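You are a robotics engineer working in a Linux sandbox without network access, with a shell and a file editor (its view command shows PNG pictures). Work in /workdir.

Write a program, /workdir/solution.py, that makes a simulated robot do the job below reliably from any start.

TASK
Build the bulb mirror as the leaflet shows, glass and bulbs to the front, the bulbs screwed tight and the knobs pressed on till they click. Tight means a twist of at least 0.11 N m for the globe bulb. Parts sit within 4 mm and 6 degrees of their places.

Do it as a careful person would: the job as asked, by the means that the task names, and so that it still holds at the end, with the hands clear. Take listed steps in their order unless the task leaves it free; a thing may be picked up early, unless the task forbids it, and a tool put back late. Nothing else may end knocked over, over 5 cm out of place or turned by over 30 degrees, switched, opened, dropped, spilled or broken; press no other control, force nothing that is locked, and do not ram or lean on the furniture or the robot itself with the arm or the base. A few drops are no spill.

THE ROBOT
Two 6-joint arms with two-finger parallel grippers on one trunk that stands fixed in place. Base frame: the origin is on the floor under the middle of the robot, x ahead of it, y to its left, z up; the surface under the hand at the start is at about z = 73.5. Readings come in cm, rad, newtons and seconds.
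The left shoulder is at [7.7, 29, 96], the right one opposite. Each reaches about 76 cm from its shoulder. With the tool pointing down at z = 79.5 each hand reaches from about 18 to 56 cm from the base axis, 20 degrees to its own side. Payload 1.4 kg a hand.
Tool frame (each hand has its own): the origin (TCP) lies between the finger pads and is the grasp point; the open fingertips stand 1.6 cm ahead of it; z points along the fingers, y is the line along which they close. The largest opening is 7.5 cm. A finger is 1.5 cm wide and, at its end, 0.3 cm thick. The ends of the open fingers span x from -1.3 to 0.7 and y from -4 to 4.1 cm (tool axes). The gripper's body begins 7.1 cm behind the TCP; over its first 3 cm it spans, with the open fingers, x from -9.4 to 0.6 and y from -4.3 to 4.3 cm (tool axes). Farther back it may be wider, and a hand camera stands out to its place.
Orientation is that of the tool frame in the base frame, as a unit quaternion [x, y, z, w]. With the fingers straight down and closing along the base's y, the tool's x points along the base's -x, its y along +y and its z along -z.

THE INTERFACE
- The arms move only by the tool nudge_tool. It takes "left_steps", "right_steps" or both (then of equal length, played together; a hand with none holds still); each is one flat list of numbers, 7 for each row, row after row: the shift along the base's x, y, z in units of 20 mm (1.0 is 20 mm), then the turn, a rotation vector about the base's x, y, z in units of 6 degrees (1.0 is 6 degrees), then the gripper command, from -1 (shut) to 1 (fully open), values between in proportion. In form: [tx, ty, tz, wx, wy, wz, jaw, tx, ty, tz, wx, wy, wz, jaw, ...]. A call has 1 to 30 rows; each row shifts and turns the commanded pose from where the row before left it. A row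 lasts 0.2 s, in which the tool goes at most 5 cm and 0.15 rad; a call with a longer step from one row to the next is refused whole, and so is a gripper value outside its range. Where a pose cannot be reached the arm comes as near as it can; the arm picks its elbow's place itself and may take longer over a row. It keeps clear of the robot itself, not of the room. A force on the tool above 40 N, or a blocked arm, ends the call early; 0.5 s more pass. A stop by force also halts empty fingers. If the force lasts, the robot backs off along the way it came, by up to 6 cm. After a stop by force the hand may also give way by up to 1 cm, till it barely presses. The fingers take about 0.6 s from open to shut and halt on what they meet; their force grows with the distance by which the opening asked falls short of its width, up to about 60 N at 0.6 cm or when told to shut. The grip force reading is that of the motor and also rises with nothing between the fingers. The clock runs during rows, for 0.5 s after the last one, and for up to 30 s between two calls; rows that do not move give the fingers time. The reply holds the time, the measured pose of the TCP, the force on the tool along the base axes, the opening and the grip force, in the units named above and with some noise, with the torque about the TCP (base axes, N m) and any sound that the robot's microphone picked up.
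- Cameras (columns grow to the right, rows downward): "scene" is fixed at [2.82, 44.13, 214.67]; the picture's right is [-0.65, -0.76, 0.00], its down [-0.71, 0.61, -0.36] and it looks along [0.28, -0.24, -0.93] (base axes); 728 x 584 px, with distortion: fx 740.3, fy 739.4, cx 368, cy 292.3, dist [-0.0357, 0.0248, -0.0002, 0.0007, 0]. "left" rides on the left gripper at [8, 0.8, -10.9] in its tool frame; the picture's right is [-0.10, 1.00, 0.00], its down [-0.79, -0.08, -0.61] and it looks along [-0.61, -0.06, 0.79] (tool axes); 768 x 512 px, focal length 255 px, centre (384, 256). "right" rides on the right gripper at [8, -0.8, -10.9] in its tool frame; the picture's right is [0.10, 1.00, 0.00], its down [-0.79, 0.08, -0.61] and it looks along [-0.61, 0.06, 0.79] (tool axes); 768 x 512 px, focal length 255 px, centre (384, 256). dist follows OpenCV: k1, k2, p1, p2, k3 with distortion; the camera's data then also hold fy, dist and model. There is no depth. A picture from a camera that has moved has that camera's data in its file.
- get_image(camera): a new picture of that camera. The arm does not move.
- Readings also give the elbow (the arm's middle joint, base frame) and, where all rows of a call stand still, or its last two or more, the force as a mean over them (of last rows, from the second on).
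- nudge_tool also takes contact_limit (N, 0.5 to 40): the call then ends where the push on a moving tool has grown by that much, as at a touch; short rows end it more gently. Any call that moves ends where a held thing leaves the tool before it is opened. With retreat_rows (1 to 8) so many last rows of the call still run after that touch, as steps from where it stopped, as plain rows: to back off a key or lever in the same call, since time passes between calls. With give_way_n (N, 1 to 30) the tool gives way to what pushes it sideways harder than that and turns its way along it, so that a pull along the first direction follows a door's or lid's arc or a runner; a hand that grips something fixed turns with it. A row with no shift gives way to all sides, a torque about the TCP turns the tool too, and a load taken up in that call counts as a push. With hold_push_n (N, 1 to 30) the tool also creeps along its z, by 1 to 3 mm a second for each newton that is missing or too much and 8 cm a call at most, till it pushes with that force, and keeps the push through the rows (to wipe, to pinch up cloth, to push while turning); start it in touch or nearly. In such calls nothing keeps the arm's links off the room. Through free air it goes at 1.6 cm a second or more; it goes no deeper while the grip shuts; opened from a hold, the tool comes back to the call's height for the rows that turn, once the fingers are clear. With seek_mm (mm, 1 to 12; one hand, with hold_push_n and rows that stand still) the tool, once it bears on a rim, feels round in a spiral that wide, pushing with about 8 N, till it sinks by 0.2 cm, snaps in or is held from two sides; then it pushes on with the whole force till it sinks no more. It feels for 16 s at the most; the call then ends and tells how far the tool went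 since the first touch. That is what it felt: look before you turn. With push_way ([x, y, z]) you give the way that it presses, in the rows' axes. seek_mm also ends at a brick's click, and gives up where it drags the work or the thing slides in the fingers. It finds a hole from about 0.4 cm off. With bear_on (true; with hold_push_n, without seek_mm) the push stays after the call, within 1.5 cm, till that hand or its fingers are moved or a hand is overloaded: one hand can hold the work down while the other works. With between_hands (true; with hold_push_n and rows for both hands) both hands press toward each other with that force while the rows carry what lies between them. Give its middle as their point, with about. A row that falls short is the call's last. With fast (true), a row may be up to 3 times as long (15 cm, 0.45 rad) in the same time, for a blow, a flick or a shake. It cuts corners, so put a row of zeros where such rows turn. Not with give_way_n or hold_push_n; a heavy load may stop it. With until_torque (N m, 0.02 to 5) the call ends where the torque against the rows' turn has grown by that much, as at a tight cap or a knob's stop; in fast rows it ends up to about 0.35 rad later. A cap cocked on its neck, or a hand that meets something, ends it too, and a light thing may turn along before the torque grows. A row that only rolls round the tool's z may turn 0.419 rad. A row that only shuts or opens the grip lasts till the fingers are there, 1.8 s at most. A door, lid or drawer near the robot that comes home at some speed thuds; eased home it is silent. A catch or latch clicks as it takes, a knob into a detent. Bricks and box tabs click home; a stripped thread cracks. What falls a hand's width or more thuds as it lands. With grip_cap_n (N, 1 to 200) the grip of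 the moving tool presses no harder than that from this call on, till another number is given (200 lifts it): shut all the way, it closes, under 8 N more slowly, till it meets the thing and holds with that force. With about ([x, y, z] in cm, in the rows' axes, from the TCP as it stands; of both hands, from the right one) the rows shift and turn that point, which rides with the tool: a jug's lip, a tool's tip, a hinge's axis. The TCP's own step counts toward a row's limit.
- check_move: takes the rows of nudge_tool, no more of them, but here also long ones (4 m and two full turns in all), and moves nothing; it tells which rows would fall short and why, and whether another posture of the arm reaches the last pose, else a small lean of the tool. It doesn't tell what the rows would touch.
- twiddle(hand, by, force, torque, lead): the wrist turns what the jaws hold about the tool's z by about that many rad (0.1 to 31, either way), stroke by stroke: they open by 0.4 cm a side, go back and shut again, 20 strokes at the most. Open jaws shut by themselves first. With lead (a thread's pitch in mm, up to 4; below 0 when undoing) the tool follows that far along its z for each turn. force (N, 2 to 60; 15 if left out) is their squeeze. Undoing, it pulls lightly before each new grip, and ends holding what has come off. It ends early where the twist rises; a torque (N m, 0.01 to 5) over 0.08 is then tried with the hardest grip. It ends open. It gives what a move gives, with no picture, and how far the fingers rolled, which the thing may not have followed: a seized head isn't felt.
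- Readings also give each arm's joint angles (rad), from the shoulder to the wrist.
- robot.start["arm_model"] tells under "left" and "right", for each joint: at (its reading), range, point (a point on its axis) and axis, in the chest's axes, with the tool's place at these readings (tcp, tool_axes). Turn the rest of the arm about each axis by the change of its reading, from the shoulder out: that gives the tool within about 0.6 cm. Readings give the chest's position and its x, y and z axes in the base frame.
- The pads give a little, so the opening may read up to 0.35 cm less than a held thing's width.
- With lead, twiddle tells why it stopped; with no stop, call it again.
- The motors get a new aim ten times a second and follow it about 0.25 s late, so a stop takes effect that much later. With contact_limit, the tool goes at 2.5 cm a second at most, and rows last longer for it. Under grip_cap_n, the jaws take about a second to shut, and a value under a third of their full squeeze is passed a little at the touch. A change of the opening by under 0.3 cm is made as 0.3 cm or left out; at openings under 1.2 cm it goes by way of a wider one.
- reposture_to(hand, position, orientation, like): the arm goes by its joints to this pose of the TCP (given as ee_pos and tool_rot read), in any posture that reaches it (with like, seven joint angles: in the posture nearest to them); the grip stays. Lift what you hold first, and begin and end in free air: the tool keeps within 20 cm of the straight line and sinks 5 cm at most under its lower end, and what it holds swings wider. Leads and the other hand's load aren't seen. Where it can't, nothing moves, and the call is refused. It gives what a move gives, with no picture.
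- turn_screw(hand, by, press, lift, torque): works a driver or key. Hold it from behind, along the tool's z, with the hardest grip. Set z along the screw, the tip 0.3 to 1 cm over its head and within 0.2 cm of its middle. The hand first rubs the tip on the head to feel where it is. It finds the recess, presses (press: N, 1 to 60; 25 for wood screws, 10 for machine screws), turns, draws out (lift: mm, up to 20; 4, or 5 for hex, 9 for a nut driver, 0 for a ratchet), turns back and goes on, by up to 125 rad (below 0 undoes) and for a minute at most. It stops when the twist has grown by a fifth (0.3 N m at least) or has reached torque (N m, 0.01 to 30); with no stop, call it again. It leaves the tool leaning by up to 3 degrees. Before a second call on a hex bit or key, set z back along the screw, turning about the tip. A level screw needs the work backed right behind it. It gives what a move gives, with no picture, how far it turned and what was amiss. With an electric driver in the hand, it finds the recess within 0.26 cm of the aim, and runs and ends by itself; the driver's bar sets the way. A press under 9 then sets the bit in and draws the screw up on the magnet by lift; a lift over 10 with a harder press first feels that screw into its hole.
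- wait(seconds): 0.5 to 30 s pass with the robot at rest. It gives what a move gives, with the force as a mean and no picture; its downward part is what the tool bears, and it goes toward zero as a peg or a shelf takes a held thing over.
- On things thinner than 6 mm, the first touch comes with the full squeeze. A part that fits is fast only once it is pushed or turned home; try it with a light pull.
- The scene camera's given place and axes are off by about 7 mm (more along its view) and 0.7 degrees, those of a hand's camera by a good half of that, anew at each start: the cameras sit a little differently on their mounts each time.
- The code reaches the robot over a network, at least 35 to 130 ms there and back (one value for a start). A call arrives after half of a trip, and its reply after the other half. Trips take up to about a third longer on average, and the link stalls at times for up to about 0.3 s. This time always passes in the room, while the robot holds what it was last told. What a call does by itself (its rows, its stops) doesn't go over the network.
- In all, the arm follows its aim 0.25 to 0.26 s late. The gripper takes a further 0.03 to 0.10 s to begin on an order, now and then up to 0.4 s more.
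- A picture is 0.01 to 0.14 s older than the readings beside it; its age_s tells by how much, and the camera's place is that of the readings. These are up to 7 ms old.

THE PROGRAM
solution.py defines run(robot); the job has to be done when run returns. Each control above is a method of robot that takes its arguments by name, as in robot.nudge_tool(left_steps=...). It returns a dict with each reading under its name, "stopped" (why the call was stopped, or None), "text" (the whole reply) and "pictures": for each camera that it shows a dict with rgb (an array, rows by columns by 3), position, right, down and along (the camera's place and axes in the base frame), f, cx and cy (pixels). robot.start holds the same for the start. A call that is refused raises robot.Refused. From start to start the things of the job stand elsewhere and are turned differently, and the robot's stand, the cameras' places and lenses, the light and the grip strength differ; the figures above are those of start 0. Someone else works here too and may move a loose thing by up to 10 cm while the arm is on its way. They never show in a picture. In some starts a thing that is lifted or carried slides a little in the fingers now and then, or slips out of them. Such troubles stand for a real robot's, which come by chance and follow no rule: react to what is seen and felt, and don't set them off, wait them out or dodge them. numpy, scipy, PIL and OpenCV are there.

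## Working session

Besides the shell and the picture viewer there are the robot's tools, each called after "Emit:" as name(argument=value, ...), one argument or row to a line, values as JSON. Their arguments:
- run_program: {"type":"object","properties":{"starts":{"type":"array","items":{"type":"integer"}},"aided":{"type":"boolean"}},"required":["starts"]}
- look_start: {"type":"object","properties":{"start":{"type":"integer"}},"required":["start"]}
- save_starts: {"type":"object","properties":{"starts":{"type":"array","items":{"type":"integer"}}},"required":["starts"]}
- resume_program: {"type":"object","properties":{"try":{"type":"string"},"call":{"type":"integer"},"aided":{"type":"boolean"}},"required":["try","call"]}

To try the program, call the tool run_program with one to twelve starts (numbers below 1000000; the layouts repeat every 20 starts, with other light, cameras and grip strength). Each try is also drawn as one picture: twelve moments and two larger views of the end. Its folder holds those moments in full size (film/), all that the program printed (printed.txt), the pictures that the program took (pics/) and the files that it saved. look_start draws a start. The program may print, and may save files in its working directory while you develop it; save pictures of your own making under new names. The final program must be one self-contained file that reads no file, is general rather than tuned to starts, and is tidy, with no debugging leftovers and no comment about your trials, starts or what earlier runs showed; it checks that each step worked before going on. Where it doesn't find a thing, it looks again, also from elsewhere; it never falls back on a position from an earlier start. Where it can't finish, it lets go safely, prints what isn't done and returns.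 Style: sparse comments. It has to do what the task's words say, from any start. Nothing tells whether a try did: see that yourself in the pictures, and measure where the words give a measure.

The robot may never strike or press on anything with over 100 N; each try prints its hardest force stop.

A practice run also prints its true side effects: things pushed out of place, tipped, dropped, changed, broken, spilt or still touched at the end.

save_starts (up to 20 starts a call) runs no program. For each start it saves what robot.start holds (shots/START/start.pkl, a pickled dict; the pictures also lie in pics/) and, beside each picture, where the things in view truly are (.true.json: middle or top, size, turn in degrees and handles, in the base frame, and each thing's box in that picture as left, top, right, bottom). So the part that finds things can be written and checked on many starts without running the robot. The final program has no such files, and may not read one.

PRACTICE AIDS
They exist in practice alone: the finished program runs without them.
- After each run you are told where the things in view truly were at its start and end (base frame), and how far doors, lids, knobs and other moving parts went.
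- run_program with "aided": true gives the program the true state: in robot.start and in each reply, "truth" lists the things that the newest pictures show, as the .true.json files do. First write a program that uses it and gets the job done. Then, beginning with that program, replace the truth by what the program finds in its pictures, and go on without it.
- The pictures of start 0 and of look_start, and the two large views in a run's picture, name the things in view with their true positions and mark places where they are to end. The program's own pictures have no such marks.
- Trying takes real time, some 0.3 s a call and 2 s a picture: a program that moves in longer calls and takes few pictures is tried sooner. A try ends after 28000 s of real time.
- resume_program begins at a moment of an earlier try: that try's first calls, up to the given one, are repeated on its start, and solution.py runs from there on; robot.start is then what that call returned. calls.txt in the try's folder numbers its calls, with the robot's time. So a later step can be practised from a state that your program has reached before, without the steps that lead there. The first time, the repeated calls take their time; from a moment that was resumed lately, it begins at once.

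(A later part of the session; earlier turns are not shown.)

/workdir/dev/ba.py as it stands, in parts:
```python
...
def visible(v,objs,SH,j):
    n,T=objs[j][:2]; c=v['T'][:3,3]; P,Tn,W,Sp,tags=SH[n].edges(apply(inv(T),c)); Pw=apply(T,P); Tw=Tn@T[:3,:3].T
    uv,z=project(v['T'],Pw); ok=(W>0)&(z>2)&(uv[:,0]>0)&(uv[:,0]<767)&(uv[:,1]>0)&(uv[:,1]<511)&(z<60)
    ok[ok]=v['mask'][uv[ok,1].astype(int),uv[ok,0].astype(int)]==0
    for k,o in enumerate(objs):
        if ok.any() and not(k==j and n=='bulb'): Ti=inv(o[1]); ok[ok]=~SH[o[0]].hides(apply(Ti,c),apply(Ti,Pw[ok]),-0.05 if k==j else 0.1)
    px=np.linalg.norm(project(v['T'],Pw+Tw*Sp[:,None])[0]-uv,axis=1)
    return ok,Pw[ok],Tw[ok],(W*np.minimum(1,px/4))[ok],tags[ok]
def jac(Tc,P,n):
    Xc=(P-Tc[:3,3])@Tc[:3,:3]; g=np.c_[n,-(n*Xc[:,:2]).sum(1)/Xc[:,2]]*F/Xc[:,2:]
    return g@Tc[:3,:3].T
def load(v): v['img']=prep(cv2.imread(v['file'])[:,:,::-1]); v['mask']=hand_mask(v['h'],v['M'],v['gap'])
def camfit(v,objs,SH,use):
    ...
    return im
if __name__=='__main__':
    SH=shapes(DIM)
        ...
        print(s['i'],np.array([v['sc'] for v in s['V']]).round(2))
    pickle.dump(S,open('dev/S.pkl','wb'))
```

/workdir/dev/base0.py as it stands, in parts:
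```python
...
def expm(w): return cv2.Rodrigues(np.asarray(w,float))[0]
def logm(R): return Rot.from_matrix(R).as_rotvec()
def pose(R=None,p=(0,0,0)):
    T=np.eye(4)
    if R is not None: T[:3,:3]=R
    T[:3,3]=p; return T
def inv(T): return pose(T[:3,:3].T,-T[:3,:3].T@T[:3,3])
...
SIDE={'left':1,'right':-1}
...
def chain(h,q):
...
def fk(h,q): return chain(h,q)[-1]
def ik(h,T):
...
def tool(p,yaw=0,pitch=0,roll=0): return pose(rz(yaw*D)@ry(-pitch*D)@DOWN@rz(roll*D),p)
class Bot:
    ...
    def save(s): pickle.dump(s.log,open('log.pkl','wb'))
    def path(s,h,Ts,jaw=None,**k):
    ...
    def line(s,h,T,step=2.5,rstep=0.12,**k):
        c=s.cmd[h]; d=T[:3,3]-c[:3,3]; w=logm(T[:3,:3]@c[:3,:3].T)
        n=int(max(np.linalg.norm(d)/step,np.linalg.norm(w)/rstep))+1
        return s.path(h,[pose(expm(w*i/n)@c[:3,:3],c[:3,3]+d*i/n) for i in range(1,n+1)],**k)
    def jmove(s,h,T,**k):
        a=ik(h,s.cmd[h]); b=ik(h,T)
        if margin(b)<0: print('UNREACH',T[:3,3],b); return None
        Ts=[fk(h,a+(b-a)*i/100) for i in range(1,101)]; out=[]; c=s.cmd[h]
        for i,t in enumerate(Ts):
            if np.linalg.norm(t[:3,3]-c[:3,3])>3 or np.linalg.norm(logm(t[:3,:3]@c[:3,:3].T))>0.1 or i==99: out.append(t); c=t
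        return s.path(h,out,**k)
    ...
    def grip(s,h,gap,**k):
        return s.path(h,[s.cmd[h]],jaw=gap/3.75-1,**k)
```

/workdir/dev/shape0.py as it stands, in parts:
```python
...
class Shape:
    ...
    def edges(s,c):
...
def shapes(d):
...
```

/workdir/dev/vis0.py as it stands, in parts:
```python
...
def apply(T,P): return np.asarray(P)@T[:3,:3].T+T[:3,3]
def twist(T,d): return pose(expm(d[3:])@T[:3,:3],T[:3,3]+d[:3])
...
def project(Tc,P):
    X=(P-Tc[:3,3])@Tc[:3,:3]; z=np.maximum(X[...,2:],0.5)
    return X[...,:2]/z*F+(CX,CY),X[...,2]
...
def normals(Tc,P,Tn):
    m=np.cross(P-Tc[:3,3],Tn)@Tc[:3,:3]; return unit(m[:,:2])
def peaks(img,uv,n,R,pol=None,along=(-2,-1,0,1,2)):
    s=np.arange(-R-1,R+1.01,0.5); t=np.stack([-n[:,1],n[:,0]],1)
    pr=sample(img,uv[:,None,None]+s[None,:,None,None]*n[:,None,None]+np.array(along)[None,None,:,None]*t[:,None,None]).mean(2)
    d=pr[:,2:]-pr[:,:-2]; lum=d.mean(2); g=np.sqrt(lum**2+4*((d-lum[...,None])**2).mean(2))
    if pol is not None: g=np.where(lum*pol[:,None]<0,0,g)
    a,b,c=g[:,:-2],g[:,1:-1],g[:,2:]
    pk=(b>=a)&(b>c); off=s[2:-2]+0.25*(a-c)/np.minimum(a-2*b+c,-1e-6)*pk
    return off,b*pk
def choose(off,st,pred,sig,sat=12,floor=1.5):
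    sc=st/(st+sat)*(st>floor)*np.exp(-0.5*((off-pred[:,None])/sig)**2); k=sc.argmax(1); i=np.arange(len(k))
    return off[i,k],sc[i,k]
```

View /workdir/v/a.png

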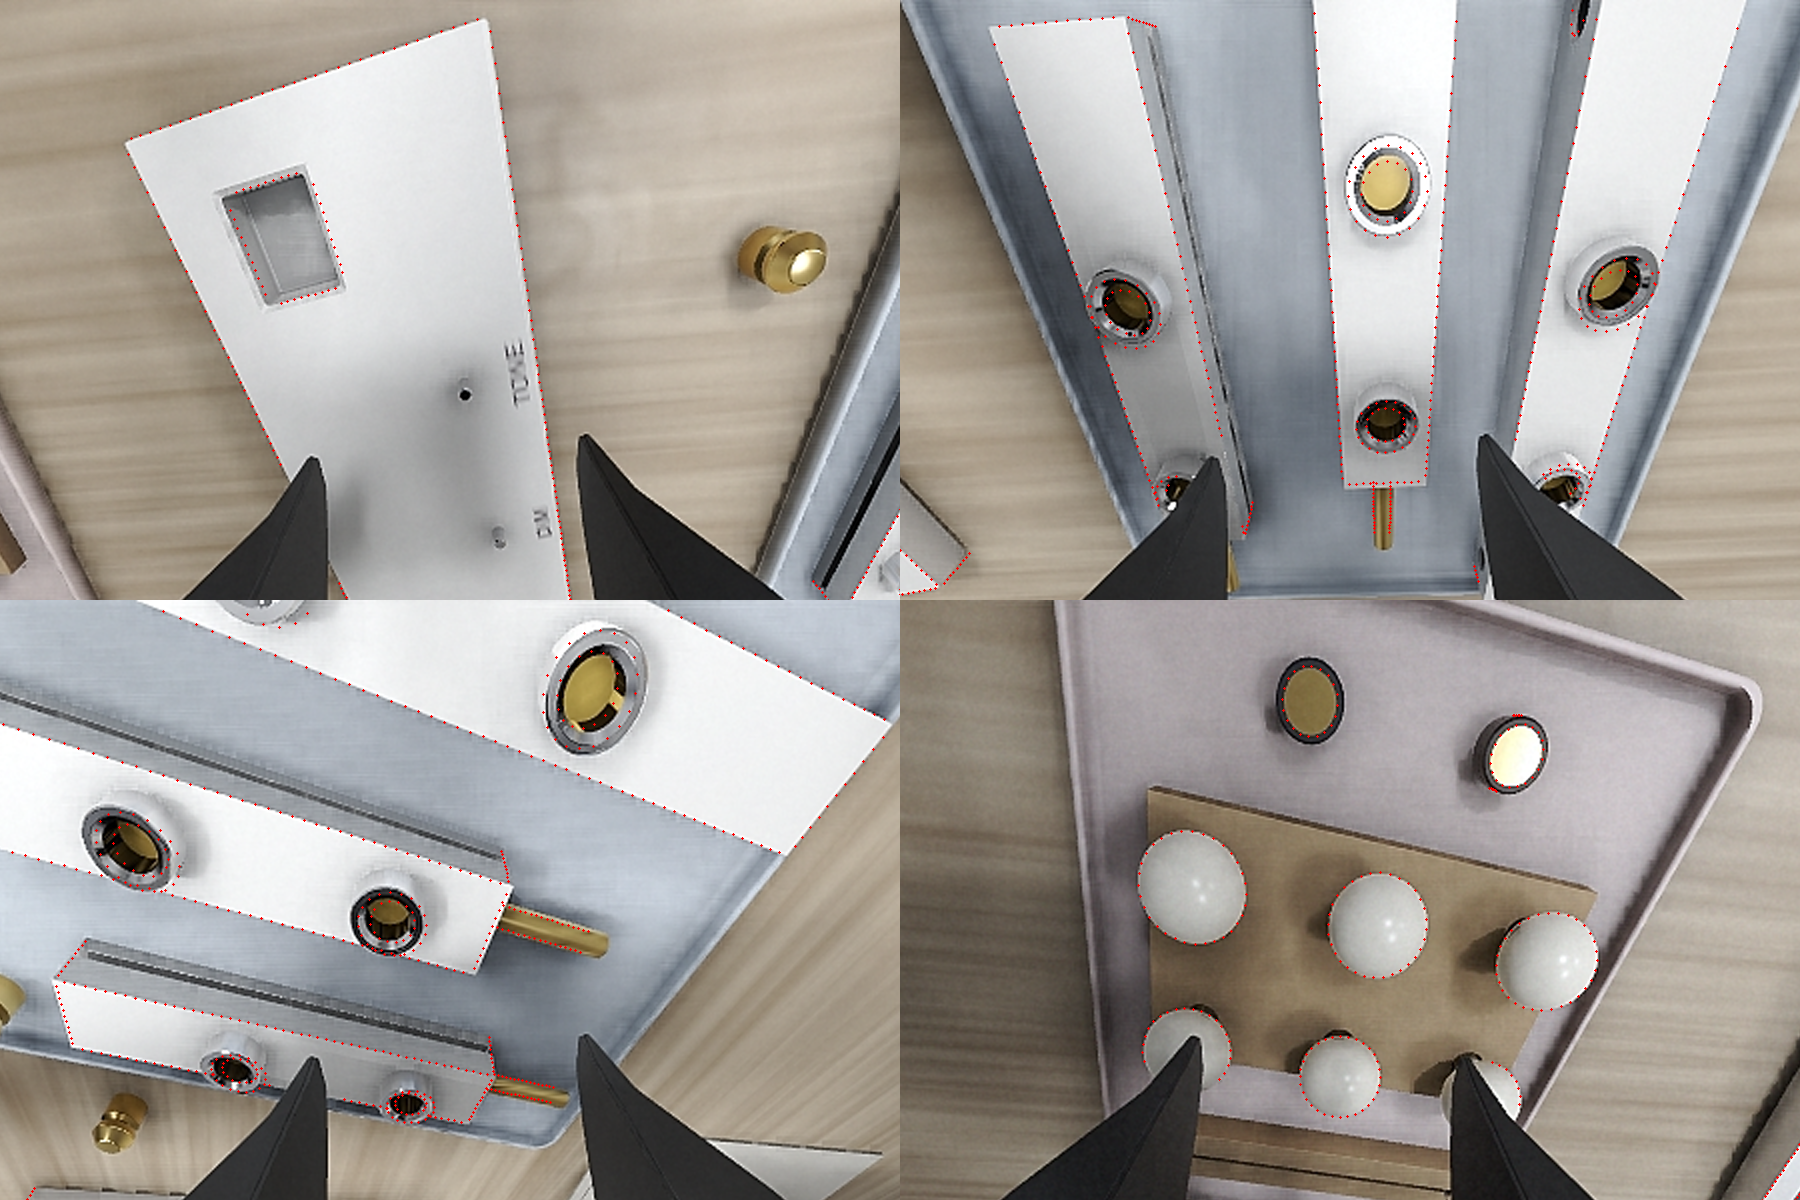

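```bash
cd /workdir; cat > dev/ba2.py <<'EOF'
exec(open('dev/ba.py').read().split("if __name__")[0])
S=pickle.load(open('dev/S.pkl','rb'))
d=dict(DIM); d.update(py=2.3,str=0.45,rs=4.0,sor=1.2,sir=0.8)
dk=[k for k in d if k not in('sx','sy','sr','g0','g1')]; d0=dict(d)
for s in S:
    s['V']=[v for v in s['V']]
    for v in s['V']: load(v); v['img']=v['img'].astype(np.float16)
# retry weak views with the median error of the good ones
SH=shapes(d)
for s in S:
  for h in SIDE:
    Vs=[v for v in s['V'] if v['h']==h]; m=max(v['sc'] for v in Vs); good=[v for v in Vs if v['sc']>0.8*m]
    for v in Vs:
        if v['sc']<0.42:
            im=v['img']; v['img']=im.astype(np.float32); best=(v['sc'],v['T'])
            for g in sorted(good,key=lambda g:np.linalg.norm(g['q']-v['q']))[:4]:
                v['T']=v['Tr']@inv(g['Tr'])@g['T']; camfit(v,s['objs'],SH,['base','rail','post','ball','kg'])
                if v['sc']>best[0]: best=(v['sc'],v['T'])
            v['sc'],v['T']=best; v['img']=im
for sig in(2.5,2,1.5,1.2,1,1,0.8):
    SH=shapes(d); SD=[shapes({**d,k:d[k]+1e-4}) for k in dk]; nd=len(dk); Hd=np.eye(nd)/0.3**2; gd=np.array([(d0[k]-d[k])/0.3**2 for k in dk]); keep=[]; res={}
    for s in S:
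        objs=s['objs']; V=s['V']; N=nd+6*len(objs)+6*len(V); H=np.zeros((N,N)); G=np.zeros(N)
        for a,v in enumerate(V):
            img=v['img'].astype(np.float32); iv=nd+6*len(objs)+6*a; H[iv:iv+6,iv:iv+6]+=np.diag(1/np.r_[[1]*3,[2*D]*3]**2)
            if v['sc']<0.38: continue
            for j,(n,T,T0) in enumerate(objs):
                ok,P,Tn,W,tags=visible(v,objs,SH,j)
                if len(P)<3: continue
                uv,_=project(v['T'],P); nn=normals(v['T'],P,Tn); o,w=choose(*peaks(img,uv,nn,6),np.zeros(len(P)),sig); w=w*W/0.7**2; g=jac(v['T'],P,nn)
                cl=apply(inv(T),v['T'][:3,3]); P0=SH[n].edges(cl)[0][ok]; Jd=np.zeros((len(P),nd))
                for k in range(nd):
                    key=dk[k]
                    if key in {'base':('bh','px','py','pw','pd','pz'),'bulb':('br','bz'),'knob':('kr','kg','kh')}.get(n,('dep','pl','s1','s2','sor','sir','siz','str','sty','rs','rh','rhr','rhy')):
                        Pk=SD[k][n].edges(cl)[0]
                        if len(Pk)==len(ok): Jd[:,k]=(((Pk[ok]-P0)@T[:3,:3].T)*g).sum(1)/1e-4
                J=np.c_[Jd,g,np.cross(P-T[:3,3],g),-g,-np.cross(P-v['T'][:3,3],g)]; ix=np.r_[np.arange(nd),nd+6*j+np.arange(6),iv+np.arange(6)]
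                H[np.ix_(ix,ix)]+=J.T@(J*w[:,None]); G[ix]+=J.T@(w*o)
                for t in set(tags): res.setdefault(t,[]).append(np.c_[o,w*0.49/np.maximum(W,1e-6)][tags==t])
        for j,(n,T,T0) in enumerate(objs):
            e=np.r_[T0[:3,3]-T[:3,3],logm(T0[:3,:3]@T[:3,:3].T)]; sg=np.r_[0.04,0.04,0.003,1e-4,1e-4,0.3*D]
            if n=='post': sg[:2]=0.07
            if n in('post','rail'):
                e[2]+=d['dep']-1.5
                if T0[2,3]>76: sg*=10
            i=nd+6*j; H[i:i+6,i:i+6]+=np.diag(1/sg**2); G[i:i+6]+=e/sg**2
        A=np.linalg.solve(H[nd:,nd:],np.c_[H[nd:,:nd],G[nd:]]); Hd+=H[:nd,:nd]-H[:nd,nd:]@A[:,:nd]; gd+=G[:nd]-H[:nd,nd:]@A[:,nd]; keep.append((A,np.diag(np.linalg.inv(H[nd:,nd:]))))
    k=dk.index('dep'); Hd[k,k]+=1e8
    xd=np.linalg.solve(Hd,gd)
    for k,x in zip(dk,xd): d[k]+=x
    for s,(A,cv) in zip(S,keep):
        x=(A[:,nd]-A[:,:nd]@xd).reshape(-1,6); cv=np.sqrt(cv).reshape(-1,6)
        for j,o in enumerate(s['objs']): o[1]=twist(o[1],x[j])
        for a,v in enumerate(s['V']): v['T']=twist(v['T'],x[len(s['objs'])+a]); v['sd']=cv[len(s['objs'])+a]
print({k:round(float(d[k]),3) for k in dk})
for t,r in res.items(): r=np.vstack(r); print(t,len(r),r[:,1].mean().round(2),np.sqrt((r[:,0]**2*r[:,1]).sum()/r[:,1].sum()).round(2))
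for s in S:
    for v in s['V']: del v['img'],v['mask']
pickle.dump((S,d),open('dev/S2.pkl','wb'))
EOF
time python3 dev/ba2.py
cat > dev/t.py <<'EOF'
exec(open('dev/ba.py').read().split("if __name__")[0])
S,d=pickle.load(open('dev/S2.pkl','rb'))
np.set_printoptions(precision=2)
for s in S[1:3]:
  for v in s['V'][:24]:
    Tt=v['T']@inv(v['M']); E=inv(v['Tr'])@Tt
    print(s['i'],v['h'][0],v['tag'],'%.2f'%v['sc'],v['q'],'w',Tt[:3,3]-v['Tr'][:3,3],'tool',logm(E[:3,:3])/D,'dq',(ik(v['h'],Tt)-v['q'])/D)
EOF
python3 dev/t.py
```

```text
{'bh': 2.959, 'px': 10.503, 'py': 2.187, 'pw': 1.815, 'pd': 1.515, 'pz': 0.149, 'dep': 1.499, 'pl': 18.179, 's1': 6.808, 's2': 14.39, 'sor': 1.126, 'sir': 0.674, 'siz': 0.195, 'str': 0.457, 'sty': 0.019, 'rs': 4.003, 'rh': 10.494, 'rhr': 0.461, 'rhy': -0.155, 'br': 2.011, 'bz': 4.426, 'kr': 1.197, 'kg': 0.961, 'kh': 1.818}
pocket 13222 0.6 0.31
base 40045 0.57 0.2
post 27727 0.53 0.28
si 8329 0.52 0.52
so 10373 0.36 0.58
stud 5126 0.52 0.38
hole 1263 0.53 0.52
rail 9598 0.55 0.24
ball 15334 0.51 0.24
kr 1462 0.66 0.35
kg 2438 0.58 0.38
2 l cal 0.48 [ 0.1   0.58  1.5   1.06  1.56 -0.41] w [-0.1   0.2   0.06] tool [ 0.85  1.37 -1.43] dq [-0.51  1.33 -2.01  2.27 -0.24  0.9 ]
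2 l cal 0.56 [0.47 0.59 1.39 1.1  1.59 0.68] w [-0.04  0.46 -0.03] tool [-1.03  1.28 -1.58] dq [-0.67  0.91 -1.24  1.96 -0.05  0.95]
2 l cal 0.55 [0.89 0.37 1.6  1.11 2.03 1.43] w [ 0.17  0.68 -0.23] tool [-1.7   0.06 -0.9 ] dq [-0.83  0.52 -0.2   1.16  0.13  0.82]
2 l cal 0.59 [0.08 0.39 1.63 1.11 1.59 1.81] w [ 0.13  0.28 -0.04] tool [-1.46 -0.27 -1.64] dq [-0.44  1.32 -1.84  1.99 -0.09  1.22]
2 l hys 0.59 [0.08 0.39 1.64 1.11 1.58 1.83] w [ 0.06  0.16 -0.1 ] tool [-1.58 -0.24 -1.39] dq [-0.29  1.36 -1.73  1.96 -0.18  1.11]
2 l hys 0.59 [0.08 0.4  1.62 1.1  1.56 1.81] w [ 0.12  0.37 -0.15] tool [-1.77 -0.21 -1.72] dq [-0.64  1.6  -1.98  2.16 -0.23  1.07]
2 l cal 0.53 [0.27 0.28 1.66 1.12 1.59 0.26] w [-0.11  0.41  0.01] tool [-0.31  1.67 -1.39] dq [-0.84  1.06 -1.22  1.84 -0.2   0.58]
2 l cal 0.53 [0.24 0.43 1.77 0.72 1.49 0.39] w [-0.05  0.24 -0.01] tool [-0.51  1.36 -1.54] dq [-0.51  0.96 -1.4   1.95 -0.16  0.91]
2 l cal 0.55 [0.37 0.15 2.2  0.37 1.73 0.35] w [ 0.01  0.46 -0.27] tool [-0.5   1.43 -1.41] dq [-1.05  0.98 -0.86  1.26 -0.45  0.67]
2 l cal 0.57 [ 0.5   0.55  1.47  1.09  1.57 -0.86] w [-0.1   0.74 -0.02] tool [ 1.18  1.1  -1.6 ] dq [-0.95  0.81 -1.05  1.85  0.04  0.65]
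2 l hys 0.57 [ 0.49  0.56  1.46  1.1   1.56 -0.87] w [-0.1   0.63 -0.07] tool [ 1.12  1.04 -1.55] dq [-0.79  0.86 -1.02  1.7   0.06  0.74]
2 l hys 0.58 [ 0.5   0.54  1.48  1.11  1.57 -0.88] w [-0.06  0.62  0.01] tool [ 1.13  0.82 -1.56] dq [-0.88  0.78 -1.09  1.7  -0.09  0.68]
2 l cal 0.58 [0.56 0.14 2.22 0.51 2.08 1.02] w [ 0.09  0.54 -0.24] tool [-1.19  0.99 -0.71] dq [-1.22  0.8  -0.62  0.92 -0.54  0.21]
2 l cal 0.59 [0.34 0.61 1.38 1.13 1.55 0.7 ] w [-0.14  0.38  0.05] tool [-1.18  1.52 -1.5 ] dq [-0.57  1.15 -1.72  2.51 -0.11  0.89]
2 l cal 0.55 [0.17 0.44 1.38 1.39 1.48 0.94] w [0.03 0.22 0.08] tool [-1.1   0.89 -1.59] dq [-0.47  1.16 -1.61  1.91 -0.04  1.  ]
2 l cal 0.54 [ 0.22  0.46  1.69  0.87  1.3  -1.19] w [-0.08  0.56 -0.09] tool [ 1.26  0.75 -1.45] dq [-0.73  1.18 -1.62  2.14  0.15  0.3 ]
2 l hys 0.55 [ 0.23  0.46  1.7   0.84  1.31 -1.22] w [-0.2   0.55 -0.1 ] tool [ 1.51  0.78 -2.06] dq [-0.7   1.21 -1.71  2.43  0.12  0.89]
2 l hys 0.54 [ 0.22  0.47  1.69  0.87  1.28 -1.21] w [-0.13  0.5  -0.07] tool [ 1.45  0.77 -1.8 ] dq [-0.65  1.3  -1.84  2.43  0.13  0.66]
2 l cal 0.60 [0.4  0.5  1.66 1.02 1.88 1.69] w [ 0.25  0.41 -0.02] tool [-1.28 -0.03 -1.69] dq [-0.74  0.97 -1.42  1.55 -0.1   1.32]
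2 l cal 0.62 [0.45 0.56 1.36 1.21 1.57 1.95] w [ 0.18  0.53 -0.02] tool [-1.99 -0.46 -1.99] dq [-0.83  1.55 -2.46  2.93 -0.33  1.16]
2 l cal 0.59 [0.35 0.68 1.42 1.06 1.55 1.57] w [ 0.09  0.35 -0.04] tool [-1.5  -0.18 -1.31] dq [-0.41  1.16 -1.87  2.22  0.19  0.87]
2 l cal 0.50 [0.15 0.28 1.57 1.21 1.47 0.04] w [-0.16  0.26  0.02] tool [-0.08  1.65 -1.26] dq [-0.51  1.14 -1.32  1.9  -0.03  0.58]
2 l hys 0.52 [0.15 0.27 1.58 1.21 1.45 0.04] w [-0.18  0.36  0.1 ] tool [-0.04  1.55 -1.77] dq [-0.75  0.98 -1.28  1.95 -0.08  0.82]
2 l hys 0.51 [0.15 0.28 1.57 1.23 1.47 0.02] w [-0.17  0.19  0.04] tool [ 0.04  1.59 -1.56] dq [-0.48  1.09 -1.26  1.83 -0.1   0.92]
5 l cal 0.58 [ 0.71  0.52  1.63  1.02  1.59 -0.77] w [-0.87 -0.99 -0.33] tool [-2.69 -4.23 -2.21] dq [ 1.42 -3.99  6.12 -7.06 -0.87  3.59]
5 l cal 0.40 [0.59 0.16 1.71 1.19 1.64 0.6 ] w [-0.65 -1.26 -0.03] tool [ 3.76 -3.16 -1.76] dq [ 1.77 -4.12  4.73 -5.3  -0.95  3.25]
5 l cal 0.32 [0.55 0.2  2.15 0.44 1.67 0.28] w [ 1.47 -0.93 -0.34] tool [ 0.4  -1.92 -2.63] dq [-0.19  2.29 -1.55 -2.72  0.12  2.25]
5 l cal 0.44 [ 0.82  0.54  1.37  1.09  1.51 -1.06] w [-0.85 -1.03  0.09] tool [-3.54 -2.86 -1.73] dq [ 1.47 -3.76  5.76 -6.62 -0.37  3.48]
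5 l hys 0.55 [ 0.82  0.53  1.37  1.12  1.49 -1.06] w [-0.95 -1.15  0.07] tool [-3.42 -3.   -1.4 ] dq [ 1.63 -3.75  5.71 -6.6  -0.54  3.42]
5 l hys 0.47 [ 0.82  0.54  1.38  1.09  1.51 -1.09] w [-0.78 -0.96 -0.05] tool [-3.45 -2.63 -1.58] dq [ 1.35 -3.51  5.7  -6.59 -0.37  3.2 ]
5 l cal 0.43 [ 0.59  0.65  1.29  1.19  1.56 -0.25] w [-0.61 -1.01 -0.23] tool [-0.04 -5.17 -1.05] dq [ 1.03 -4.93  7.81 -7.94 -1.07  2.17]
5 l cal 0.41 [ 0.65  0.25  2.06  0.5   1.55 -0.12] w [-0.68 -0.7   0.36] tool [ 0.2  -4.16 -1.48] dq [ 1.19 -3.66  4.5  -5.   -0.17  2.71]
5 l cal 0.36 [0.42 0.57 1.35 1.25 1.55 0.52] w [-0.69 -0.66  0.52] tool [ 4.37 -3.45 -1.58] dq [ 0.27 -6.28  7.89 -6.82 -2.    2.06]
5 l cal 0.60 [ 0.78  0.83  1.12  1.14  1.54 -0.7 ] w [-0.69 -0.89 -0.15] tool [-2.13 -3.85 -2.06] dq [ 0.95 -4.19  7.43 -7.62 -0.64  3.16]
5 l hys 0.61 [ 0.78  0.84  1.11  1.15  1.55 -0.7 ] w [-0.67 -0.93 -0.12] tool [-2.2  -3.89 -1.9 ] dq [ 0.98 -4.25  7.46 -7.65 -0.64  2.99]
5 l hys 0.60 [ 0.78  0.84  1.12  1.13  1.53 -0.73] w [-0.76 -0.97 -0.33] tool [-2.   -3.73 -1.66] dq [ 1.06 -3.9   7.41 -7.71 -0.79  2.92]
5 l cal 0.24 [0.73 0.41 1.54 1.1  1.57 0.1 ] w [-0.25  0.57  0.62] tool [-1.12 -0.32 -2.26] dq [-0.15 -1.66  0.88  0.59  1.13  2.11]
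5 l cal 0.57 [0.41 0.37 1.76 1.01 1.46 1.53] w [-0.21 -0.76  0.33] tool [ 4.63  0.85 -1.01] dq [ 0.85 -4.03  5.15 -5.86 -0.88  2.4 ]
5 l cal 0.32 [0.45 0.74 1.14 1.36 1.54 0.24] w [-0.14 -2.05  0.25] tool [-2.98 -3.24 -2.85] dq [ 3.59 -0.52 -0.43 -1.28  3.53  6.44]
5 l cal 0.48 [0.62 0.32 1.87 0.79 1.66 0.68] w [-0.62 -0.93  0.13] tool [ 3.54 -2.48 -1.98] dq [ 1.18 -3.64  4.83 -5.3  -0.84  2.79]
5 l hys 0.47 [0.62 0.32 1.88 0.75 1.69 0.72] w [-0.52 -1.04  0.2 ] tool [ 3.72 -2.74 -2.33] dq [ 1.3  -3.64  4.87 -5.65 -0.58  3.08]
5 l hys 0.46 [0.62 0.31 1.87 0.78 1.67 0.69] w [-0.44 -1.06  0.36] tool [ 3.98 -2.92 -2.22] dq [ 1.17 -3.88  4.73 -5.59 -0.8   2.93]
5 l cal 0.38 [0.76 0.83 1.09 1.18 1.58 0.01] w [-0.07 -0.94 -0.33] tool [ 2.07 -3.28 -2.73] dq [-0.07 -2.24  4.39 -5.51 -1.96  2.7 ]
5 l cal 0.48 [0.92 0.79 1.18 1.42 2.   1.38] w [-0.8 -1.4 -0.8] tool [ 3.92  0.91 -3.87] dq [ 1.32 -2.71  5.36 -6.15 -1.8   3.67]
5 l cal 0.47 [ 0.74  0.53  1.53  0.84  1.49 -0.32] w [0.3  0.8  0.24] tool [ 2.07 -2.37 -2.39] dq [-2.47 -2.03  2.68 -2.02 -3.31  0.16]
5 l cal 0.52 [0.72 0.13 2.04 0.81 1.8  1.77] w [-0.73 -1.27  0.43] tool [ 3.86  2.23 -2.19] dq [ 2.08 -3.24  3.65 -4.33 -0.89  3.33]
5 l hys 0.53 [0.72 0.13 2.05 0.81 1.82 1.8 ] w [-0.66 -1.27  0.57] tool [ 4.06  2.2  -2.65] dq [ 2.11 -3.47  3.63 -4.27 -0.7   3.68]
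5 l hys 0.51 [0.71 0.14 2.04 0.84 1.79 1.81] w [-0.54 -1.14  0.42] tool [ 3.81  2.21 -3.07] dq [ 1.81 -3.32  3.71 -4.38 -0.8   3.96]
real	0m52.965s
user	0m55.810s
sys	0m0.965s
```

```bash
cd /workdir; cat > dev/kfit.py <<'EOF'
exec(open('dev/ba.py').read().split("if __name__")[0])
from scipy.optimize import least_squares
S,d=pickle.load(open('dev/S2.pkl','rb'))
np.set_printoptions(precision=2)
def grav(h,q):
    C=chain(h,q); ax=[C[0][:3,2]*-SIDE[h],C[1][:3,1],C[2][:3,1],C[3][:3,1],C[4][:3,2]*SIDE[h],C[5][:3,0]*-SIDE[h]]
    ms=[(1,1.2,(0,0,13)),(2,0.9,(12,0,5)),(3,0.45,(6,0,3)),(4,0.35,(3,0,0)),(5,0.7,(8,0,-0.5))]; t=np.zeros(6)
    for k,m,c in ms:
        p=apply(C[k],c)
        for j in range(k+1): t[j]+=np.cross(p-C[j][:3,3],(0,0,-m*0.0981))@ax[j]
    return t
A=[]
for s in S:
    for h in SIDE:
        V=[v for v in s['V'] if v['h']==h and v['sc']>0.42 and v['sd'][:3].max()<0.06]
        for v in V: v['g']=grav(h,v['q'])
        A.append((s['i'],h,V))
def model(x,h,v,terms):
    q=v['q']+x[:6]*D; M=v['M']; k=6; B=np.eye(4)
    if 'g' in terms: q=q+np.r_[0,x[k:k+4],0]*v['g']*D; k+=4
    if 'f' in terms: q=q+x[k:k+6]*(v['qc']-v['q']); k+=6
    if 'b' in terms: q=q+x[k:k+6]*D*np.tanh((v['qc']-v['q'])/0.002); k+=6
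    if 'm' in terms: M=twist(M,x[k:k+6]*np.r_[1,1,1,D,D,D]); k+=6
    if 'B' in terms: B=pose(expm(np.r_[x[k+3:k+5],0]*D)); B[:3,3]=x[k:k+3]+np.array([6,30*SIDE[h],90])-B[:3,:3]@[6,30*SIDE[h],90]; k+=5
    if 's' in terms: q=q+x[k:k+6]*D*(v['q']-[0.5,0.5,1.6,0.8,1.57,0])
    return B@fk(h,q)@M
NP=dict(g=(4,0.5),f=(6,1),b=(6,0.5),m=(6,0.3),B=(5,0.5),s=(6,1))
for terms in ('','m','gm','gmf','gmb','gmbB','gmbs'):
    print('==',terms); tot=[]
    for i,h,V in A:
        pr=np.r_[[10]*6]
        for t in 'gfbmBs':
            if t in terms: pr=np.r_[pr,[NP[t][1]]*NP[t][0]]
        def res(x):
            r=[]
            for v in V:
                T=model(x,h,v,terms)@inv(v['M']); Tt=v['T']@inv(v['M']); r.append(np.r_[T[:3,3]-Tt[:3,3],logm(T[:3,:3]@Tt[:3,:3].T)/D])
            return np.array(r)
        o=least_squares(lambda x:np.r_[(res(x)/np.r_[[0.08]*3,[0.2]*3]).ravel(),x/pr],np.zeros(len(pr)),loss='soft_l1',max_nfev=15)
        r=res(o.x); m=1.48*np.median(abs(r),axis=0); tot.append(m)
        if terms in('','gmb'): print(i,h[0],len(V),o.x,m)
    print('mean',np.mean(tot,0).round(3))
EOF
time python3 dev/kfit.py
```

```text
== 
15 l 16 [ 0.16 -0.56  0.8  -0.7   0.59  0.96] [0.05 0.06 0.05 0.12 0.16 0.24]
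15 r 19 [-1.68  1.12 -1.03  1.93 -2.92 -1.16] [0.16 0.21 0.18 0.18 0.26 0.24]
2 l 13 [-0.64  0.96 -1.26  1.85 -0.1   0.87] [0.03 0.16 0.1  0.17 0.14 0.15]
2 r 14 [-0.26  0.33 -0.25  0.82  0.53  1.45] [0.05 0.1  0.16 0.19 0.26 0.22]
5 l 4 [ 1.18 -3.51  4.73 -5.52 -0.95  2.96] [0.14 0.1  0.17 0.24 0.55 0.17]
5 r 14 [ 1.12 -0.51  0.02  0.03  1.31 -1.04] [0.1  0.17 0.09 0.27 0.21 0.3 ]
9 l 13 [ 0.69 -1.04  1.03 -0.85  1.38 -0.68] [0.07 0.12 0.11 0.12 0.13 0.14]
9 r 15 [ 0.09 -0.83  1.25 -1.13 -0.4  -1.43] [0.09 0.11 0.11 0.22 0.34 0.12]
0 l 13 [-0.7   0.6  -0.75  1.19 -1.62  0.18] [0.23 0.11 0.19 0.24 0.19 0.13]
0 r 11 [-0.15 -0.89  1.24 -0.89 -0.53  0.22] [0.09 0.13 0.16 0.18 0.19 0.21]
mean [0.1  0.13 0.13 0.19 0.24 0.19]
== m
mean [0.08 0.09 0.12 0.17 0.15 0.21]
== gm
mean [0.07 0.08 0.07 0.17 0.15 0.2 ]
== gmf
mean [0.04 0.06 0.07 0.13 0.12 0.16]
== gmb
15 l 16 [ 0.15 -0.95  0.8  -0.61  0.48  0.95  0.04 -0.02 -0.05  0.   -0.03 -0.04 -0.06 -0.    0.06  0.07  0.06  0.01  0.04 -0.18  0.12 -0.  ] [0.06 0.08 0.05 0.12 0.12 0.18]
15 r 19 [-1.64  1.61 -4.13  1.73 -2.7  -1.15  0.01  0.55 -0.24 -0.09 -0.13 -0.06  0.04 -0.04  0.02  0.    0.12  0.04 -0.32 -0.29  0.07 -0.01] [0.07 0.11 0.09 0.17 0.11 0.17]
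2 l 13 [-0.55  1.03 -2.9   2.11 -0.07  0.93 -0.01  0.28  0.21 -0.03 -0.   -0.09  0.02  0.04  0.04  0.07 -0.01  0.06  0.16  0.05  0.01 -0.01] [0.04 0.11 0.05 0.18 0.15 0.22]
2 r 14 [-0.18 -1.01 -1.52  0.69  0.56  1.61  0.17  0.25  0.22 -0.23 -0.07 -0.07 -0.09  0.03  0.1   0.13  0.   -0.    0.03  0.1  -0.03  0.  ] [0.05 0.02 0.06 0.11 0.11 0.18]
5 l 4 [-0.59 -2.93  0.55 -3.04 -1.22  1.2   0.16 -0.12  0.02  0.03  0.06 -0.25 -0.09 -0.17 -0.02  0.02  1.93  0.27  0.42 -0.04  0.07 -0.08] [0.06 0.06 0.07 0.15 0.13 0.16]
5 r 14 [ 0.75 -1.28  0.38 -0.44  1.86 -1.48  0.12 -0.13  0.61 -0.23 -0.04 -0.11 -0.06 -0.15 -0.12 -0.18  0.34  0.11 -0.18 -0.13  0.67 -0.03] [0.08 0.07 0.05 0.08 0.06 0.28]
9 l 13 [ 0.6  -1.15  1.   -0.9   1.3  -0.72  0.07 -0.06  0.16 -0.11  0.03 -0.05 -0.12 -0.02  0.01  0.1   0.15 -0.1  -0.07 -0.12 -0.15  0.02] [0.03 0.04 0.05 0.1  0.12 0.13]
9 r 15 [ 0.13 -1.64  0.32 -1.66 -0.48 -1.38  0.1   0.2   0.2   0.28 -0.13 -0.03  0.01  0.08 -0.02  0.07  0.06  0.01 -0.2   0.08  0.22 -0.  ] [0.04 0.04 0.05 0.15 0.16 0.09]
0 l 13 [-0.53  1.05 -2.07  0.97 -1.78  0.33 -0.04  0.28  0.06  0.07 -0.01 -0.11 -0.04 -0.01  0.17 -0.02 -0.05  0.17 -0.1  -0.2   0.08 -0.03] [0.07 0.1  0.06 0.14 0.09 0.22]
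0 r 11 [-0.31 -1.5   0.88 -0.81 -0.68  0.07  0.1  -0.02  0.29  0.09 -0.22 -0.06 -0.03  0.02 -0.06 -0.01  0.19  0.08  0.    0.15 -0.11 -0.02] [0.06 0.06 0.05 0.11 0.23 0.19]
mean [0.06 0.07 0.06 0.13 0.13 0.18]
== gmbB
mean [0.04 0.06 0.04 0.08 0.09 0.16]
== gmbs
mean [0.05 0.05 0.05 0.12 0.12 0.16]
real	0m37.018s
user	0m36.636s
sys	0m0.147s
```

```bash
cd /workdir; cat > dev/t.py <<'EOF'
exec(open('dev/base0.py').read())
import glob
np.set_printoptions(precision=2)
for r in sorted(glob.glob('runs/004_start*')):
    log=pickle.load(open(r+'/log.pkl','rb'))
    for h in SIDE:
        E=[];dq=[];pc=None;Q=[]
        for e in log:
            if e['kind']=='move' and e['h']==h:
                qc=ik(h,e['cmd'][h]); q=np.delete(e['r'][h+'_joint angles'],2)
                if pc is not None: E.append((qc-q)/D); dq.append((qc-pc)/D); Q.append(q)
                pc=qc
        E=np.array(E); dq=np.array(dq)
        print(r[-3:],h[0],' | '.join('%5.2f±%.2f %5.2f±%.2f'%(E[dq[:,j]>3,j].mean(),E[dq[:,j]>3,j].std(),E[dq[:,j]<-3,j].mean(),E[dq[:,j]<-3,j].std()) for j in range(6)))
for a,b in zip(E[5:25],dq[5:25]): print(a,b.round(0))
EOF
python3 dev/t.py
```

```text
t15 l  0.19±0.16 -0.05±0.12 |  0.24±0.26 -0.27±0.20 |  0.21±0.22 -0.33±0.34 |  0.76±0.49 -0.88±0.37 |  0.80±0.36 -0.78±0.18 |  1.17±0.31 -1.00±0.45
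t15 r  0.04±0.10 -0.07±0.11 |  0.20±0.19 -0.29±0.15 |  0.28±0.11 -0.09±0.37 |  0.65±0.37 -0.82±0.50 |  0.71±0.29 -0.64±0.13 |  1.09±0.25 -1.17±0.32
rt2 l  0.05±0.17  0.02±0.05 |  0.34±0.26 -0.22±0.25 |  0.22±0.28 -0.02±0.32 |  0.64±0.38 -1.27±0.56 |  0.63±0.31 -0.63±0.25 |  1.02±0.52 -0.97±0.33
rt2 r  0.04±0.22 -0.03±0.19 |  0.24±0.21 -0.21±0.35 | -0.01±0.40 -0.28±0.41 |  0.98±0.21 -0.86±0.42 |  0.71±0.38 -0.73±0.22 |  1.29±0.37 -1.15±0.45
rt5 l  0.08±0.09  0.01±0.11 |  0.38±0.22 -0.13±0.18 | -0.04±0.16 -0.53±0.30 |  0.96±0.43 -1.19±0.72 |  0.79±0.27 -0.62±0.15 |  1.24±0.32 -0.97±0.27
rt5 r  0.11±0.17 -0.05±0.14 |  0.29±0.20 -0.28±0.23 |  0.15±0.21 -0.34±0.30 |  0.83±0.50 -1.30±0.85 |  0.65±0.33 -0.75±0.55 |  1.28±0.33 -1.13±0.47
rt9 l  0.09±0.17  0.09±0.20 |  0.63±0.30 -0.13±0.15 | -0.09±0.22 -0.79±0.60 |  1.14±0.65 -0.85±0.52 |  1.01±0.38 -0.78±0.26 |  1.34±0.37 -1.06±0.20
rt9 r  0.11±0.19  0.01±0.12 |  0.59±0.33 -0.25±0.20 |  0.05±0.24 -0.81±0.56 |  1.01±0.53 -1.13±0.43 |  0.92±0.35 -0.77±0.26 |  1.12±0.35 -1.14±0.23
[ 0.36 -0.16  0.07 -0.65  0.7   0.39] [0. 0. 0. 0. 0. 0.]
[-0.04  0.22 -0.39  1.48 -0.77 -0.86] [-45.  36. -47.  76. -19. -34.]
[-0.22  1.15 -1.85  1.14  0.53  0.73] [ 79.  54. -60.   7.  21.  93.]
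[ 0.07 -0.36  0.29 -1.18 -0.65 -0.88] [-15. -28.  57. -48. -29. -61.]
[ 0.17 -0.13 -0.37  1.09  1.53  1.01] [ 3. -6. -0. 10. 17.  5.]
[-0.11 -0.41  0.42 -0.95 -1.05 -1.25] [-19. -12.  26. -14. -30. -88.]
[ 0.18  0.4  -0.61 -0.49  0.55  0.64] [ 0. -0.  0.  0.  0.  0.]
[-0.11 -0.    0.02  0.6  -0.99 -0.67] [0. 0. 0. 0. 0. 0.]
[ 0.09  0.88 -1.39  1.73  1.02  1.83] [ 20.  42. -66.  28.  24.  73.]
[ 0.08 -0.2  -0.17 -0.52  0.8   0.76] [  2. -41.  57. -20.  19.  23.]
[ 0.02  0.27 -0.14  1.6  -0.87 -1.47] [ -8.  36. -58.  38. -18. -31.]
[-0.16 -0.12 -0.35 -1.39 -0.89  1.14] [ -4. -21.  37. -22.  -9.  16.]
[ 0.24  0.28 -0.58 -0.19 -0.49 -0.47] [-0.  0.  0.  0.  0. -0.]
[-0.04 -0.18 -0.3   0.9   0.72  0.62] [0. 0. 0. 0. 0. 0.]
[-0.04  0.57 -0.86  1.64  1.4   1.46] [ 19.  26. -50.  28.  20.  39.]
[ 0.02 -0.23  0.03 -0.48 -0.52 -1.03] [-12.  -8.  15.  -8. -20. -76.]
[-0.02 -0.18 -0.3   0.5   0.42  0.81] [-5. -2.  2.  6. 10. 16.]
[ 0.03 -0.28  0.22 -1.68  0.56 -0.92] [  3.  -4.  26. -32.   4. -14.]
[-0.09  0.46 -0.35 -0.59 -0.58 -0.75] [-0.  0. -0.  0.  0.  0.]
[ 0.09 -0.11 -0.18  0.38  0.62  0.68] [0. 0. 0. 0. 0. 0.]
```

```bash
cd /workdir; cat >> dev/base0.py <<'EOF'
def jacobian(h,q):
    C=chain(h,q); s=SIDE[h]; ax=np.array([C[0][:3,2]*-s,C[1][:3,1],C[2][:3,1],C[3][:3,1],C[4][:3,2]*s,C[5][:3,0]*-s])
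    return np.vstack([np.cross(ax,C[6][:3,3]-np.array([c[:3,3] for c in C[:6]])).T,ax.T])
EOF
cat > dev/e3.py <<'EOF'
def run(robot):
    np.set_printoptions(precision=2)
    b=Bot(robot); h='left'
    def Q(): return ik(h,pose(fk(h,b.q(h))[:3,:3],b.r[h+'_ee_pos']))
    b.jmove(h,tool((33,20,90),0,0)); b.grip(h,0)
    b.line(h,tool((33,20,77),0,0))
    def rep(t):
        q=Q(); e=ik(h,b.cmd[h])-q; J=jacobian(h,q); W=np.r_[np.array(b.r[h+'_force'])/100,b.r[h+'_torque']]
        print(t,b.r[h+'_ee_pos'],'e',e/D,'F',b.r[h+'_force'],'tau',-J.T@W)
    for z in (76,75.5,75,74.5,74,73,72,71):
        b.path(h,[tool((33,20,z),0,0)]*1); b.path(h,[b.cmd[h]]*3); rep(z)
    b.r=robot.wait(seconds=3); rep('w')
    b.line(h,tool((33,20,80),0,0)); rep('up')
    T=tool((38,20,90),20,40); b.jmove(h,T); q0=ik(h,T)
    for j in (0,1,2,3,4,5):
        out=[]
        for a in (0,0.5,1,1.5,2,2.25,2.5,2,1.5,1,0.5,0,-0.25,-0.5,-1):
            a=a*(0.5 if j<3 else 1)
            b.path(h,[fk(h,q0+np.eye(6)[j]*a*D)]); out.append((a,(Q()-q0)[j]/D))
        print(j,' '.join('%.2f:%.2f'%o for o in out))
    for k in range(3):
        b.path(h,[fk(h,q0+np.array([0.2,0.6,0.6,2,2,2.5])*D*a) for a in (1,1,-0.8,-0.8,0.6,0.6,-0.4,-0.4,0.25,0.25,0)]); rep('dither')
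    b.r=robot.wait(seconds=3); rep('w')
    b.save()
EOF
cat dev/base0.py dev/e3.py > solution.py
```

```text
(no output)
```

Emit:
run_program(
  starts=[8],
)

```text
start 8: the program ran to its end; ended at 117 s after 116 calls; force stops 2, the hardest at 50 N; side effects: none; picture: runs/005_start8/film.png
truly, at the start (base frame, cm): mirror base middle [50.3, 1.2, 75.5], turned -93.0 degrees; mirror post middle [51.7, 32.6, 76.0], turned -84.0 degrees; mirror post middle [55.6, 25.1, 76.2], turned -98.0 degrees; mirror top rail middle [50.2, 40.4, 76.0], turned 6.0 degrees; gold finial middle [36.4, 19.9, 75.5], turned 169.0 degrees; gold finial middle [40.7, 20.2, 75.5], turned -179.0 degrees; mirror pane middle [61.8, -29.5, 82.1], turned -90.0 degrees; globe bulb middle [44.8, -22.1, 77.3], turned -90.0 degrees; globe bulb middle [44.8, -29.5, 77.3], turned -90.0 degrees; globe bulb middle [44.8, -36.9, 77.3], turned -90.0 degrees; globe bulb middle [52.3, -22.1, 77.3], turned -90.0 degrees; globe bulb middle [52.3, -29.5, 77.3], turned -90.0 degrees; globe bulb middle [52.3, -36.9, 77.3], turned -90.0 degrees; control knob middle [38.3, -25.5, 74.8], turned -90.0 degrees; control knob middle [38.3, -33.5, 74.8], turned -90.0 degrees; frame parts tray middle [48.8, 32.6, 74.3], turned -84.0 degrees
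truly, at the end (base frame, cm): mirror base middle [50.3, 1.2, 75.5], turned -93.0 degrees; mirror post middle [51.7, 32.6, 76.0], turned -84.0 degrees; mirror post middle [55.6, 25.1, 76.2], turned -98.0 degrees; mirror top rail middle [50.2, 40.4, 76.0], turned 6.0 degrees; gold finial middle [36.6, 19.7, 75.5], turned 170.0 degrees; gold finial middle [40.7, 20.2, 75.5], turned -179.0 degrees; mirror pane middle [61.8, -29.5, 82.1], turned -90.0 degrees; globe bulb middle [44.8, -22.1, 77.3], turned -90.0 degrees; globe bulb middle [44.8, -29.5, 77.3], turned -90.0 degrees; globe bulb middle [44.8, -36.9, 77.3], turned -90.0 degrees; globe bulb middle [52.3, -22.1, 77.3], turned -90.0 degrees; globe bulb middle [52.3, -29.5, 77.3], turned -90.0 degrees; globe bulb middle [52.3, -36.9, 77.3], turned -90.0 degrees; control knob middle [38.3, -25.5, 74.8], turned -90.0 degrees; control knob middle [38.3, -33.5, 74.8], turned -90.0 degrees; frame parts tray middle [48.9, 32.6, 74.3], turned -84.0 degrees
N']
   ! None ['stops so far: 2, the hardest at 50 N']
   ! None ['stops so far: 2, the hardest at 50 N']
   ! None ['stops so far: 2, the hardest at 50 N']
   ! None ['stops so far: 2, the hardest at 50 N']
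   ! None ['stops so far: 2, the hardest at 50 N']
   ! None ['stops so far: 2, the hardest at 50 N']
   ! None ['stops so far: 2, the hardest at 50 N']
   ! None ['stops so far: 2, the hardest at 50 N']
   ! None ['stops so far: 2, the hardest at 50 N']
   ! None ['stops so far: 2, the hardest at 50 N']
   ! None ['stops so far: 2, the hardest at 50 N']
   ! None ['stops so far: 2, the hardest at 50 N']
   ! None ['stops so far: 2, the hardest at 50 N']
   ! None ['stops so far: 2, the hardest at 50 N']
4 0.00:-3.50 0.50:-3.32 1.00:-3.07 1.50:-2.80 2.00:-1.89 2.25:-1.86 2.50:-1.67 2.00:-1.57 1.50:-1.75 1.00:-1.89 0.50:-2.54 0.00:-2.78 -0.25:-3.29 -0.50:-3.32 -1.00:-3.80
   ! None ['stops so far: 2, the hardest at 50 N']
   ! None ['stops so far: 2, the hardest at 50 N']
   ! None ['stops so far: 2, the hardest at 50 N']
   ! None ['stops so far: 2, the hardest at 50 N']
   ! None ['stops so far: 2, the hardest at 50 N']
   ! None ['stops so far: 2, the hardest at 50 N']
   ! None ['stops so far: 2, the hardest at 50 N']
   ! None ['stops so far: 2, the hardest at 50 N']
   ! None ['stops so far: 2, the hardest at 50 N']
   ! None ['stops so far: 2, the hardest at 50 N']
   ! None ['stops so far: 2, the hardest at 50 N']
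   ! None ['stops so far: 2, the hardest at 50 N']
   ! None ['stops so far: 2, the hardest at 50 N']
   ! None ['stops so far: 2, the hardest at 50 N']
   ! None ['stops so far: 2, the hardest at 50 N']
5 0.00:0.46 0.50:0.66 1.00:0.60 1.50:1.27 2.00:1.86 2.25:2.04 2.50:2.05 2.00:2.05 1.50:1.92 1.00:1.82 0.50:1.72 0.00:1.49 -0.25:1.19 -0.50:0.51 -1.00:0.37
   ! None ['stops so far: 2, the hardest at 50 N']
dither [36.2, 20.38, 93.25] e [  1.05   3.58   6.56 -14.48   3.57  -0.57] F [0.2, 0.0, -0.2] tau [ 0.04 -0.03  0.01  0.05 -0.03 -0.02]
   ! None ['stops so far: 2, the hardest at 50 N']
dither [36.2, 20.41, 93.32] e [  1.13   3.61   6.72 -14.66   3.69  -0.21] F [-1.6, -1.0, -0.8] tau [-0.45 -0.24 -0.53 -0.27  0.28 -0.04]
   ! None ['stops so far: 2, the hardest at 50 N']
dither [36.27, 20.45, 93.28] e [  1.22   3.4    6.83 -14.68   3.57  -0.57] F [-0.7, 0.3, -0.5] tau [ 0.   -0.16 -0.37 -0.2   0.04  0.02]
w [36.3, 20.44, 93.31] e [  1.23   3.35   6.95 -14.75   3.57  -0.57] F [0.1, 0.8, -0.5] tau [ 0.24 -0.15 -0.23 -0.09 -0.12  0.04]
```

```bash
cd /workdir; cat $(ls -d runs/*|tail -1)/printed.txt | head -32
```

```text
76 [32.98, 19.93, 76.11] e [-0.05  0.26 -0.09 -0.02  0.27  0.46] F [0.0, 0.1, 0.9] tau [ 0.01  0.2   0.07 -0.08 -0.01  0.02]
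75.5 [32.9, 19.97, 75.92] e [-0.03  0.7   0.09 -0.93  0.27  0.49] F [-1.3, 0.4, 13.0] tau [-0.    3.53  1.43 -0.54  0.13 -0.  ]
75 [32.85, 19.97, 75.84] e [-0.06  1.27  0.4  -2.09  0.27  0.46] F [-0.7, 0.2, 25.7] tau [ 0.01  7.42  3.67 -0.58  0.29 -0.02]
74.5 [32.47, 20.09, 75.51] e [ 0.02  1.34  0.54 -3.39  0.39  0.42] F [-0.4, 0.7, 30.1] tau [ 0.17  8.62  4.2  -0.75  0.2   0.01]
   ! stopped in row 1 (left hand): the force on the tool passed its limit at 40 N (the readings are from after the stop); the commanded pose is now the measured one ['stops so far: 1, the hardest at 40 N', 'stopped in row 1 (left hand): the force on the tool passed its limit at 40 N (the readings are from after the stop); the commanded pose is now the measured one']
   ! None ['stops so far: 1, the hardest at 40 N']
74 [32.44, 20.1, 75.48] e [ 0.16  2.11  0.67 -4.41  0.68  0.56] F [-0.3, 0.1, 0.8] tau [-0.    0.16 -0.03 -0.1   0.05  0.01]
   ! None ['stops so far: 1, the hardest at 40 N']
   ! None ['stops so far: 1, the hardest at 40 N']
73 [31.74, 20.21, 74.88] e [ 0.14  2.61  0.58 -6.48  1.02  0.65] F [-0.8, 0.2, 10.1] tau [-0.02  2.78  1.1  -0.38  0.13  0.  ]
   ! None ['stops so far: 1, the hardest at 40 N']
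   ! None ['stops so far: 1, the hardest at 40 N']
72 [31.54, 20.3, 74.56] e [ 0.27  3.49  0.99 -8.68  1.19  0.79] F [-0.4, 0.8, 30.4] tau [ 0.11  8.61  3.87 -0.9   0.23  0.11]
   ! stopped in row 1 (left hand): the force on the tool passed its limit at 50 N (the readings are from after the stop); the commanded pose is now the measured one ['stops so far: 2, the hardest at 50 N', 'stopped in row 1 (left hand): the force on the tool passed its limit at 50 N (the readings are from after the stop); the commanded pose is now the measured one']
   ! None ['stops so far: 2, the hardest at 50 N']
71 [31.51, 20.2, 74.83] e [  0.26   5.62   1.27 -11.32   1.59   1.01] F [4.0, -0.4, 16.3] tau [ 0.29  5.14  3.54  0.13  0.08 -0.02]
w [31.51, 20.2, 74.83] e [  0.26   5.62   1.27 -11.32   1.59   1.01] F [3.9, -0.8, 18.0] tau [ 0.16  5.53  3.68 -0.02  0.16 -0.02]
   ! None ['stops so far: 2, the hardest at 50 N']
up [31.38, 20.24, 83.0] e [ 0.2   3.11  2.53 -9.85  1.48  1.  ] F [0.2, -0.3, -0.5] tau [-0.07 -0.05  0.07  0.14  0.04 -0.  ]
   ! None ['stops so far: 2, the hardest at 50 N']
   ! None ['stops so far: 2, the hardest at 50 N']
   ! None ['stops so far: 2, the hardest at 50 N']
   ! None ['stops so far: 2, the hardest at 50 N']
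   ! None ['stops so far: 2, the hardest at 50 N']
   ! None ['stops so far: 2, the hardest at 50 N']
   ! None ['stops so far: 2, the hardest at 50 N']
   ! None ['stops so far: 2, the hardest at 50 N']
   ! None ['stops so far: 2, the hardest at 50 N']
   ! None ['stops so far: 2, the hardest at 50 N']
   ! None ['stops so far: 2, the hardest at 50 N']
   ! None ['stops so far: 2, the hardest at 50 N']
   ! None ['stops so far: 2, the hardest at 50 N']
```

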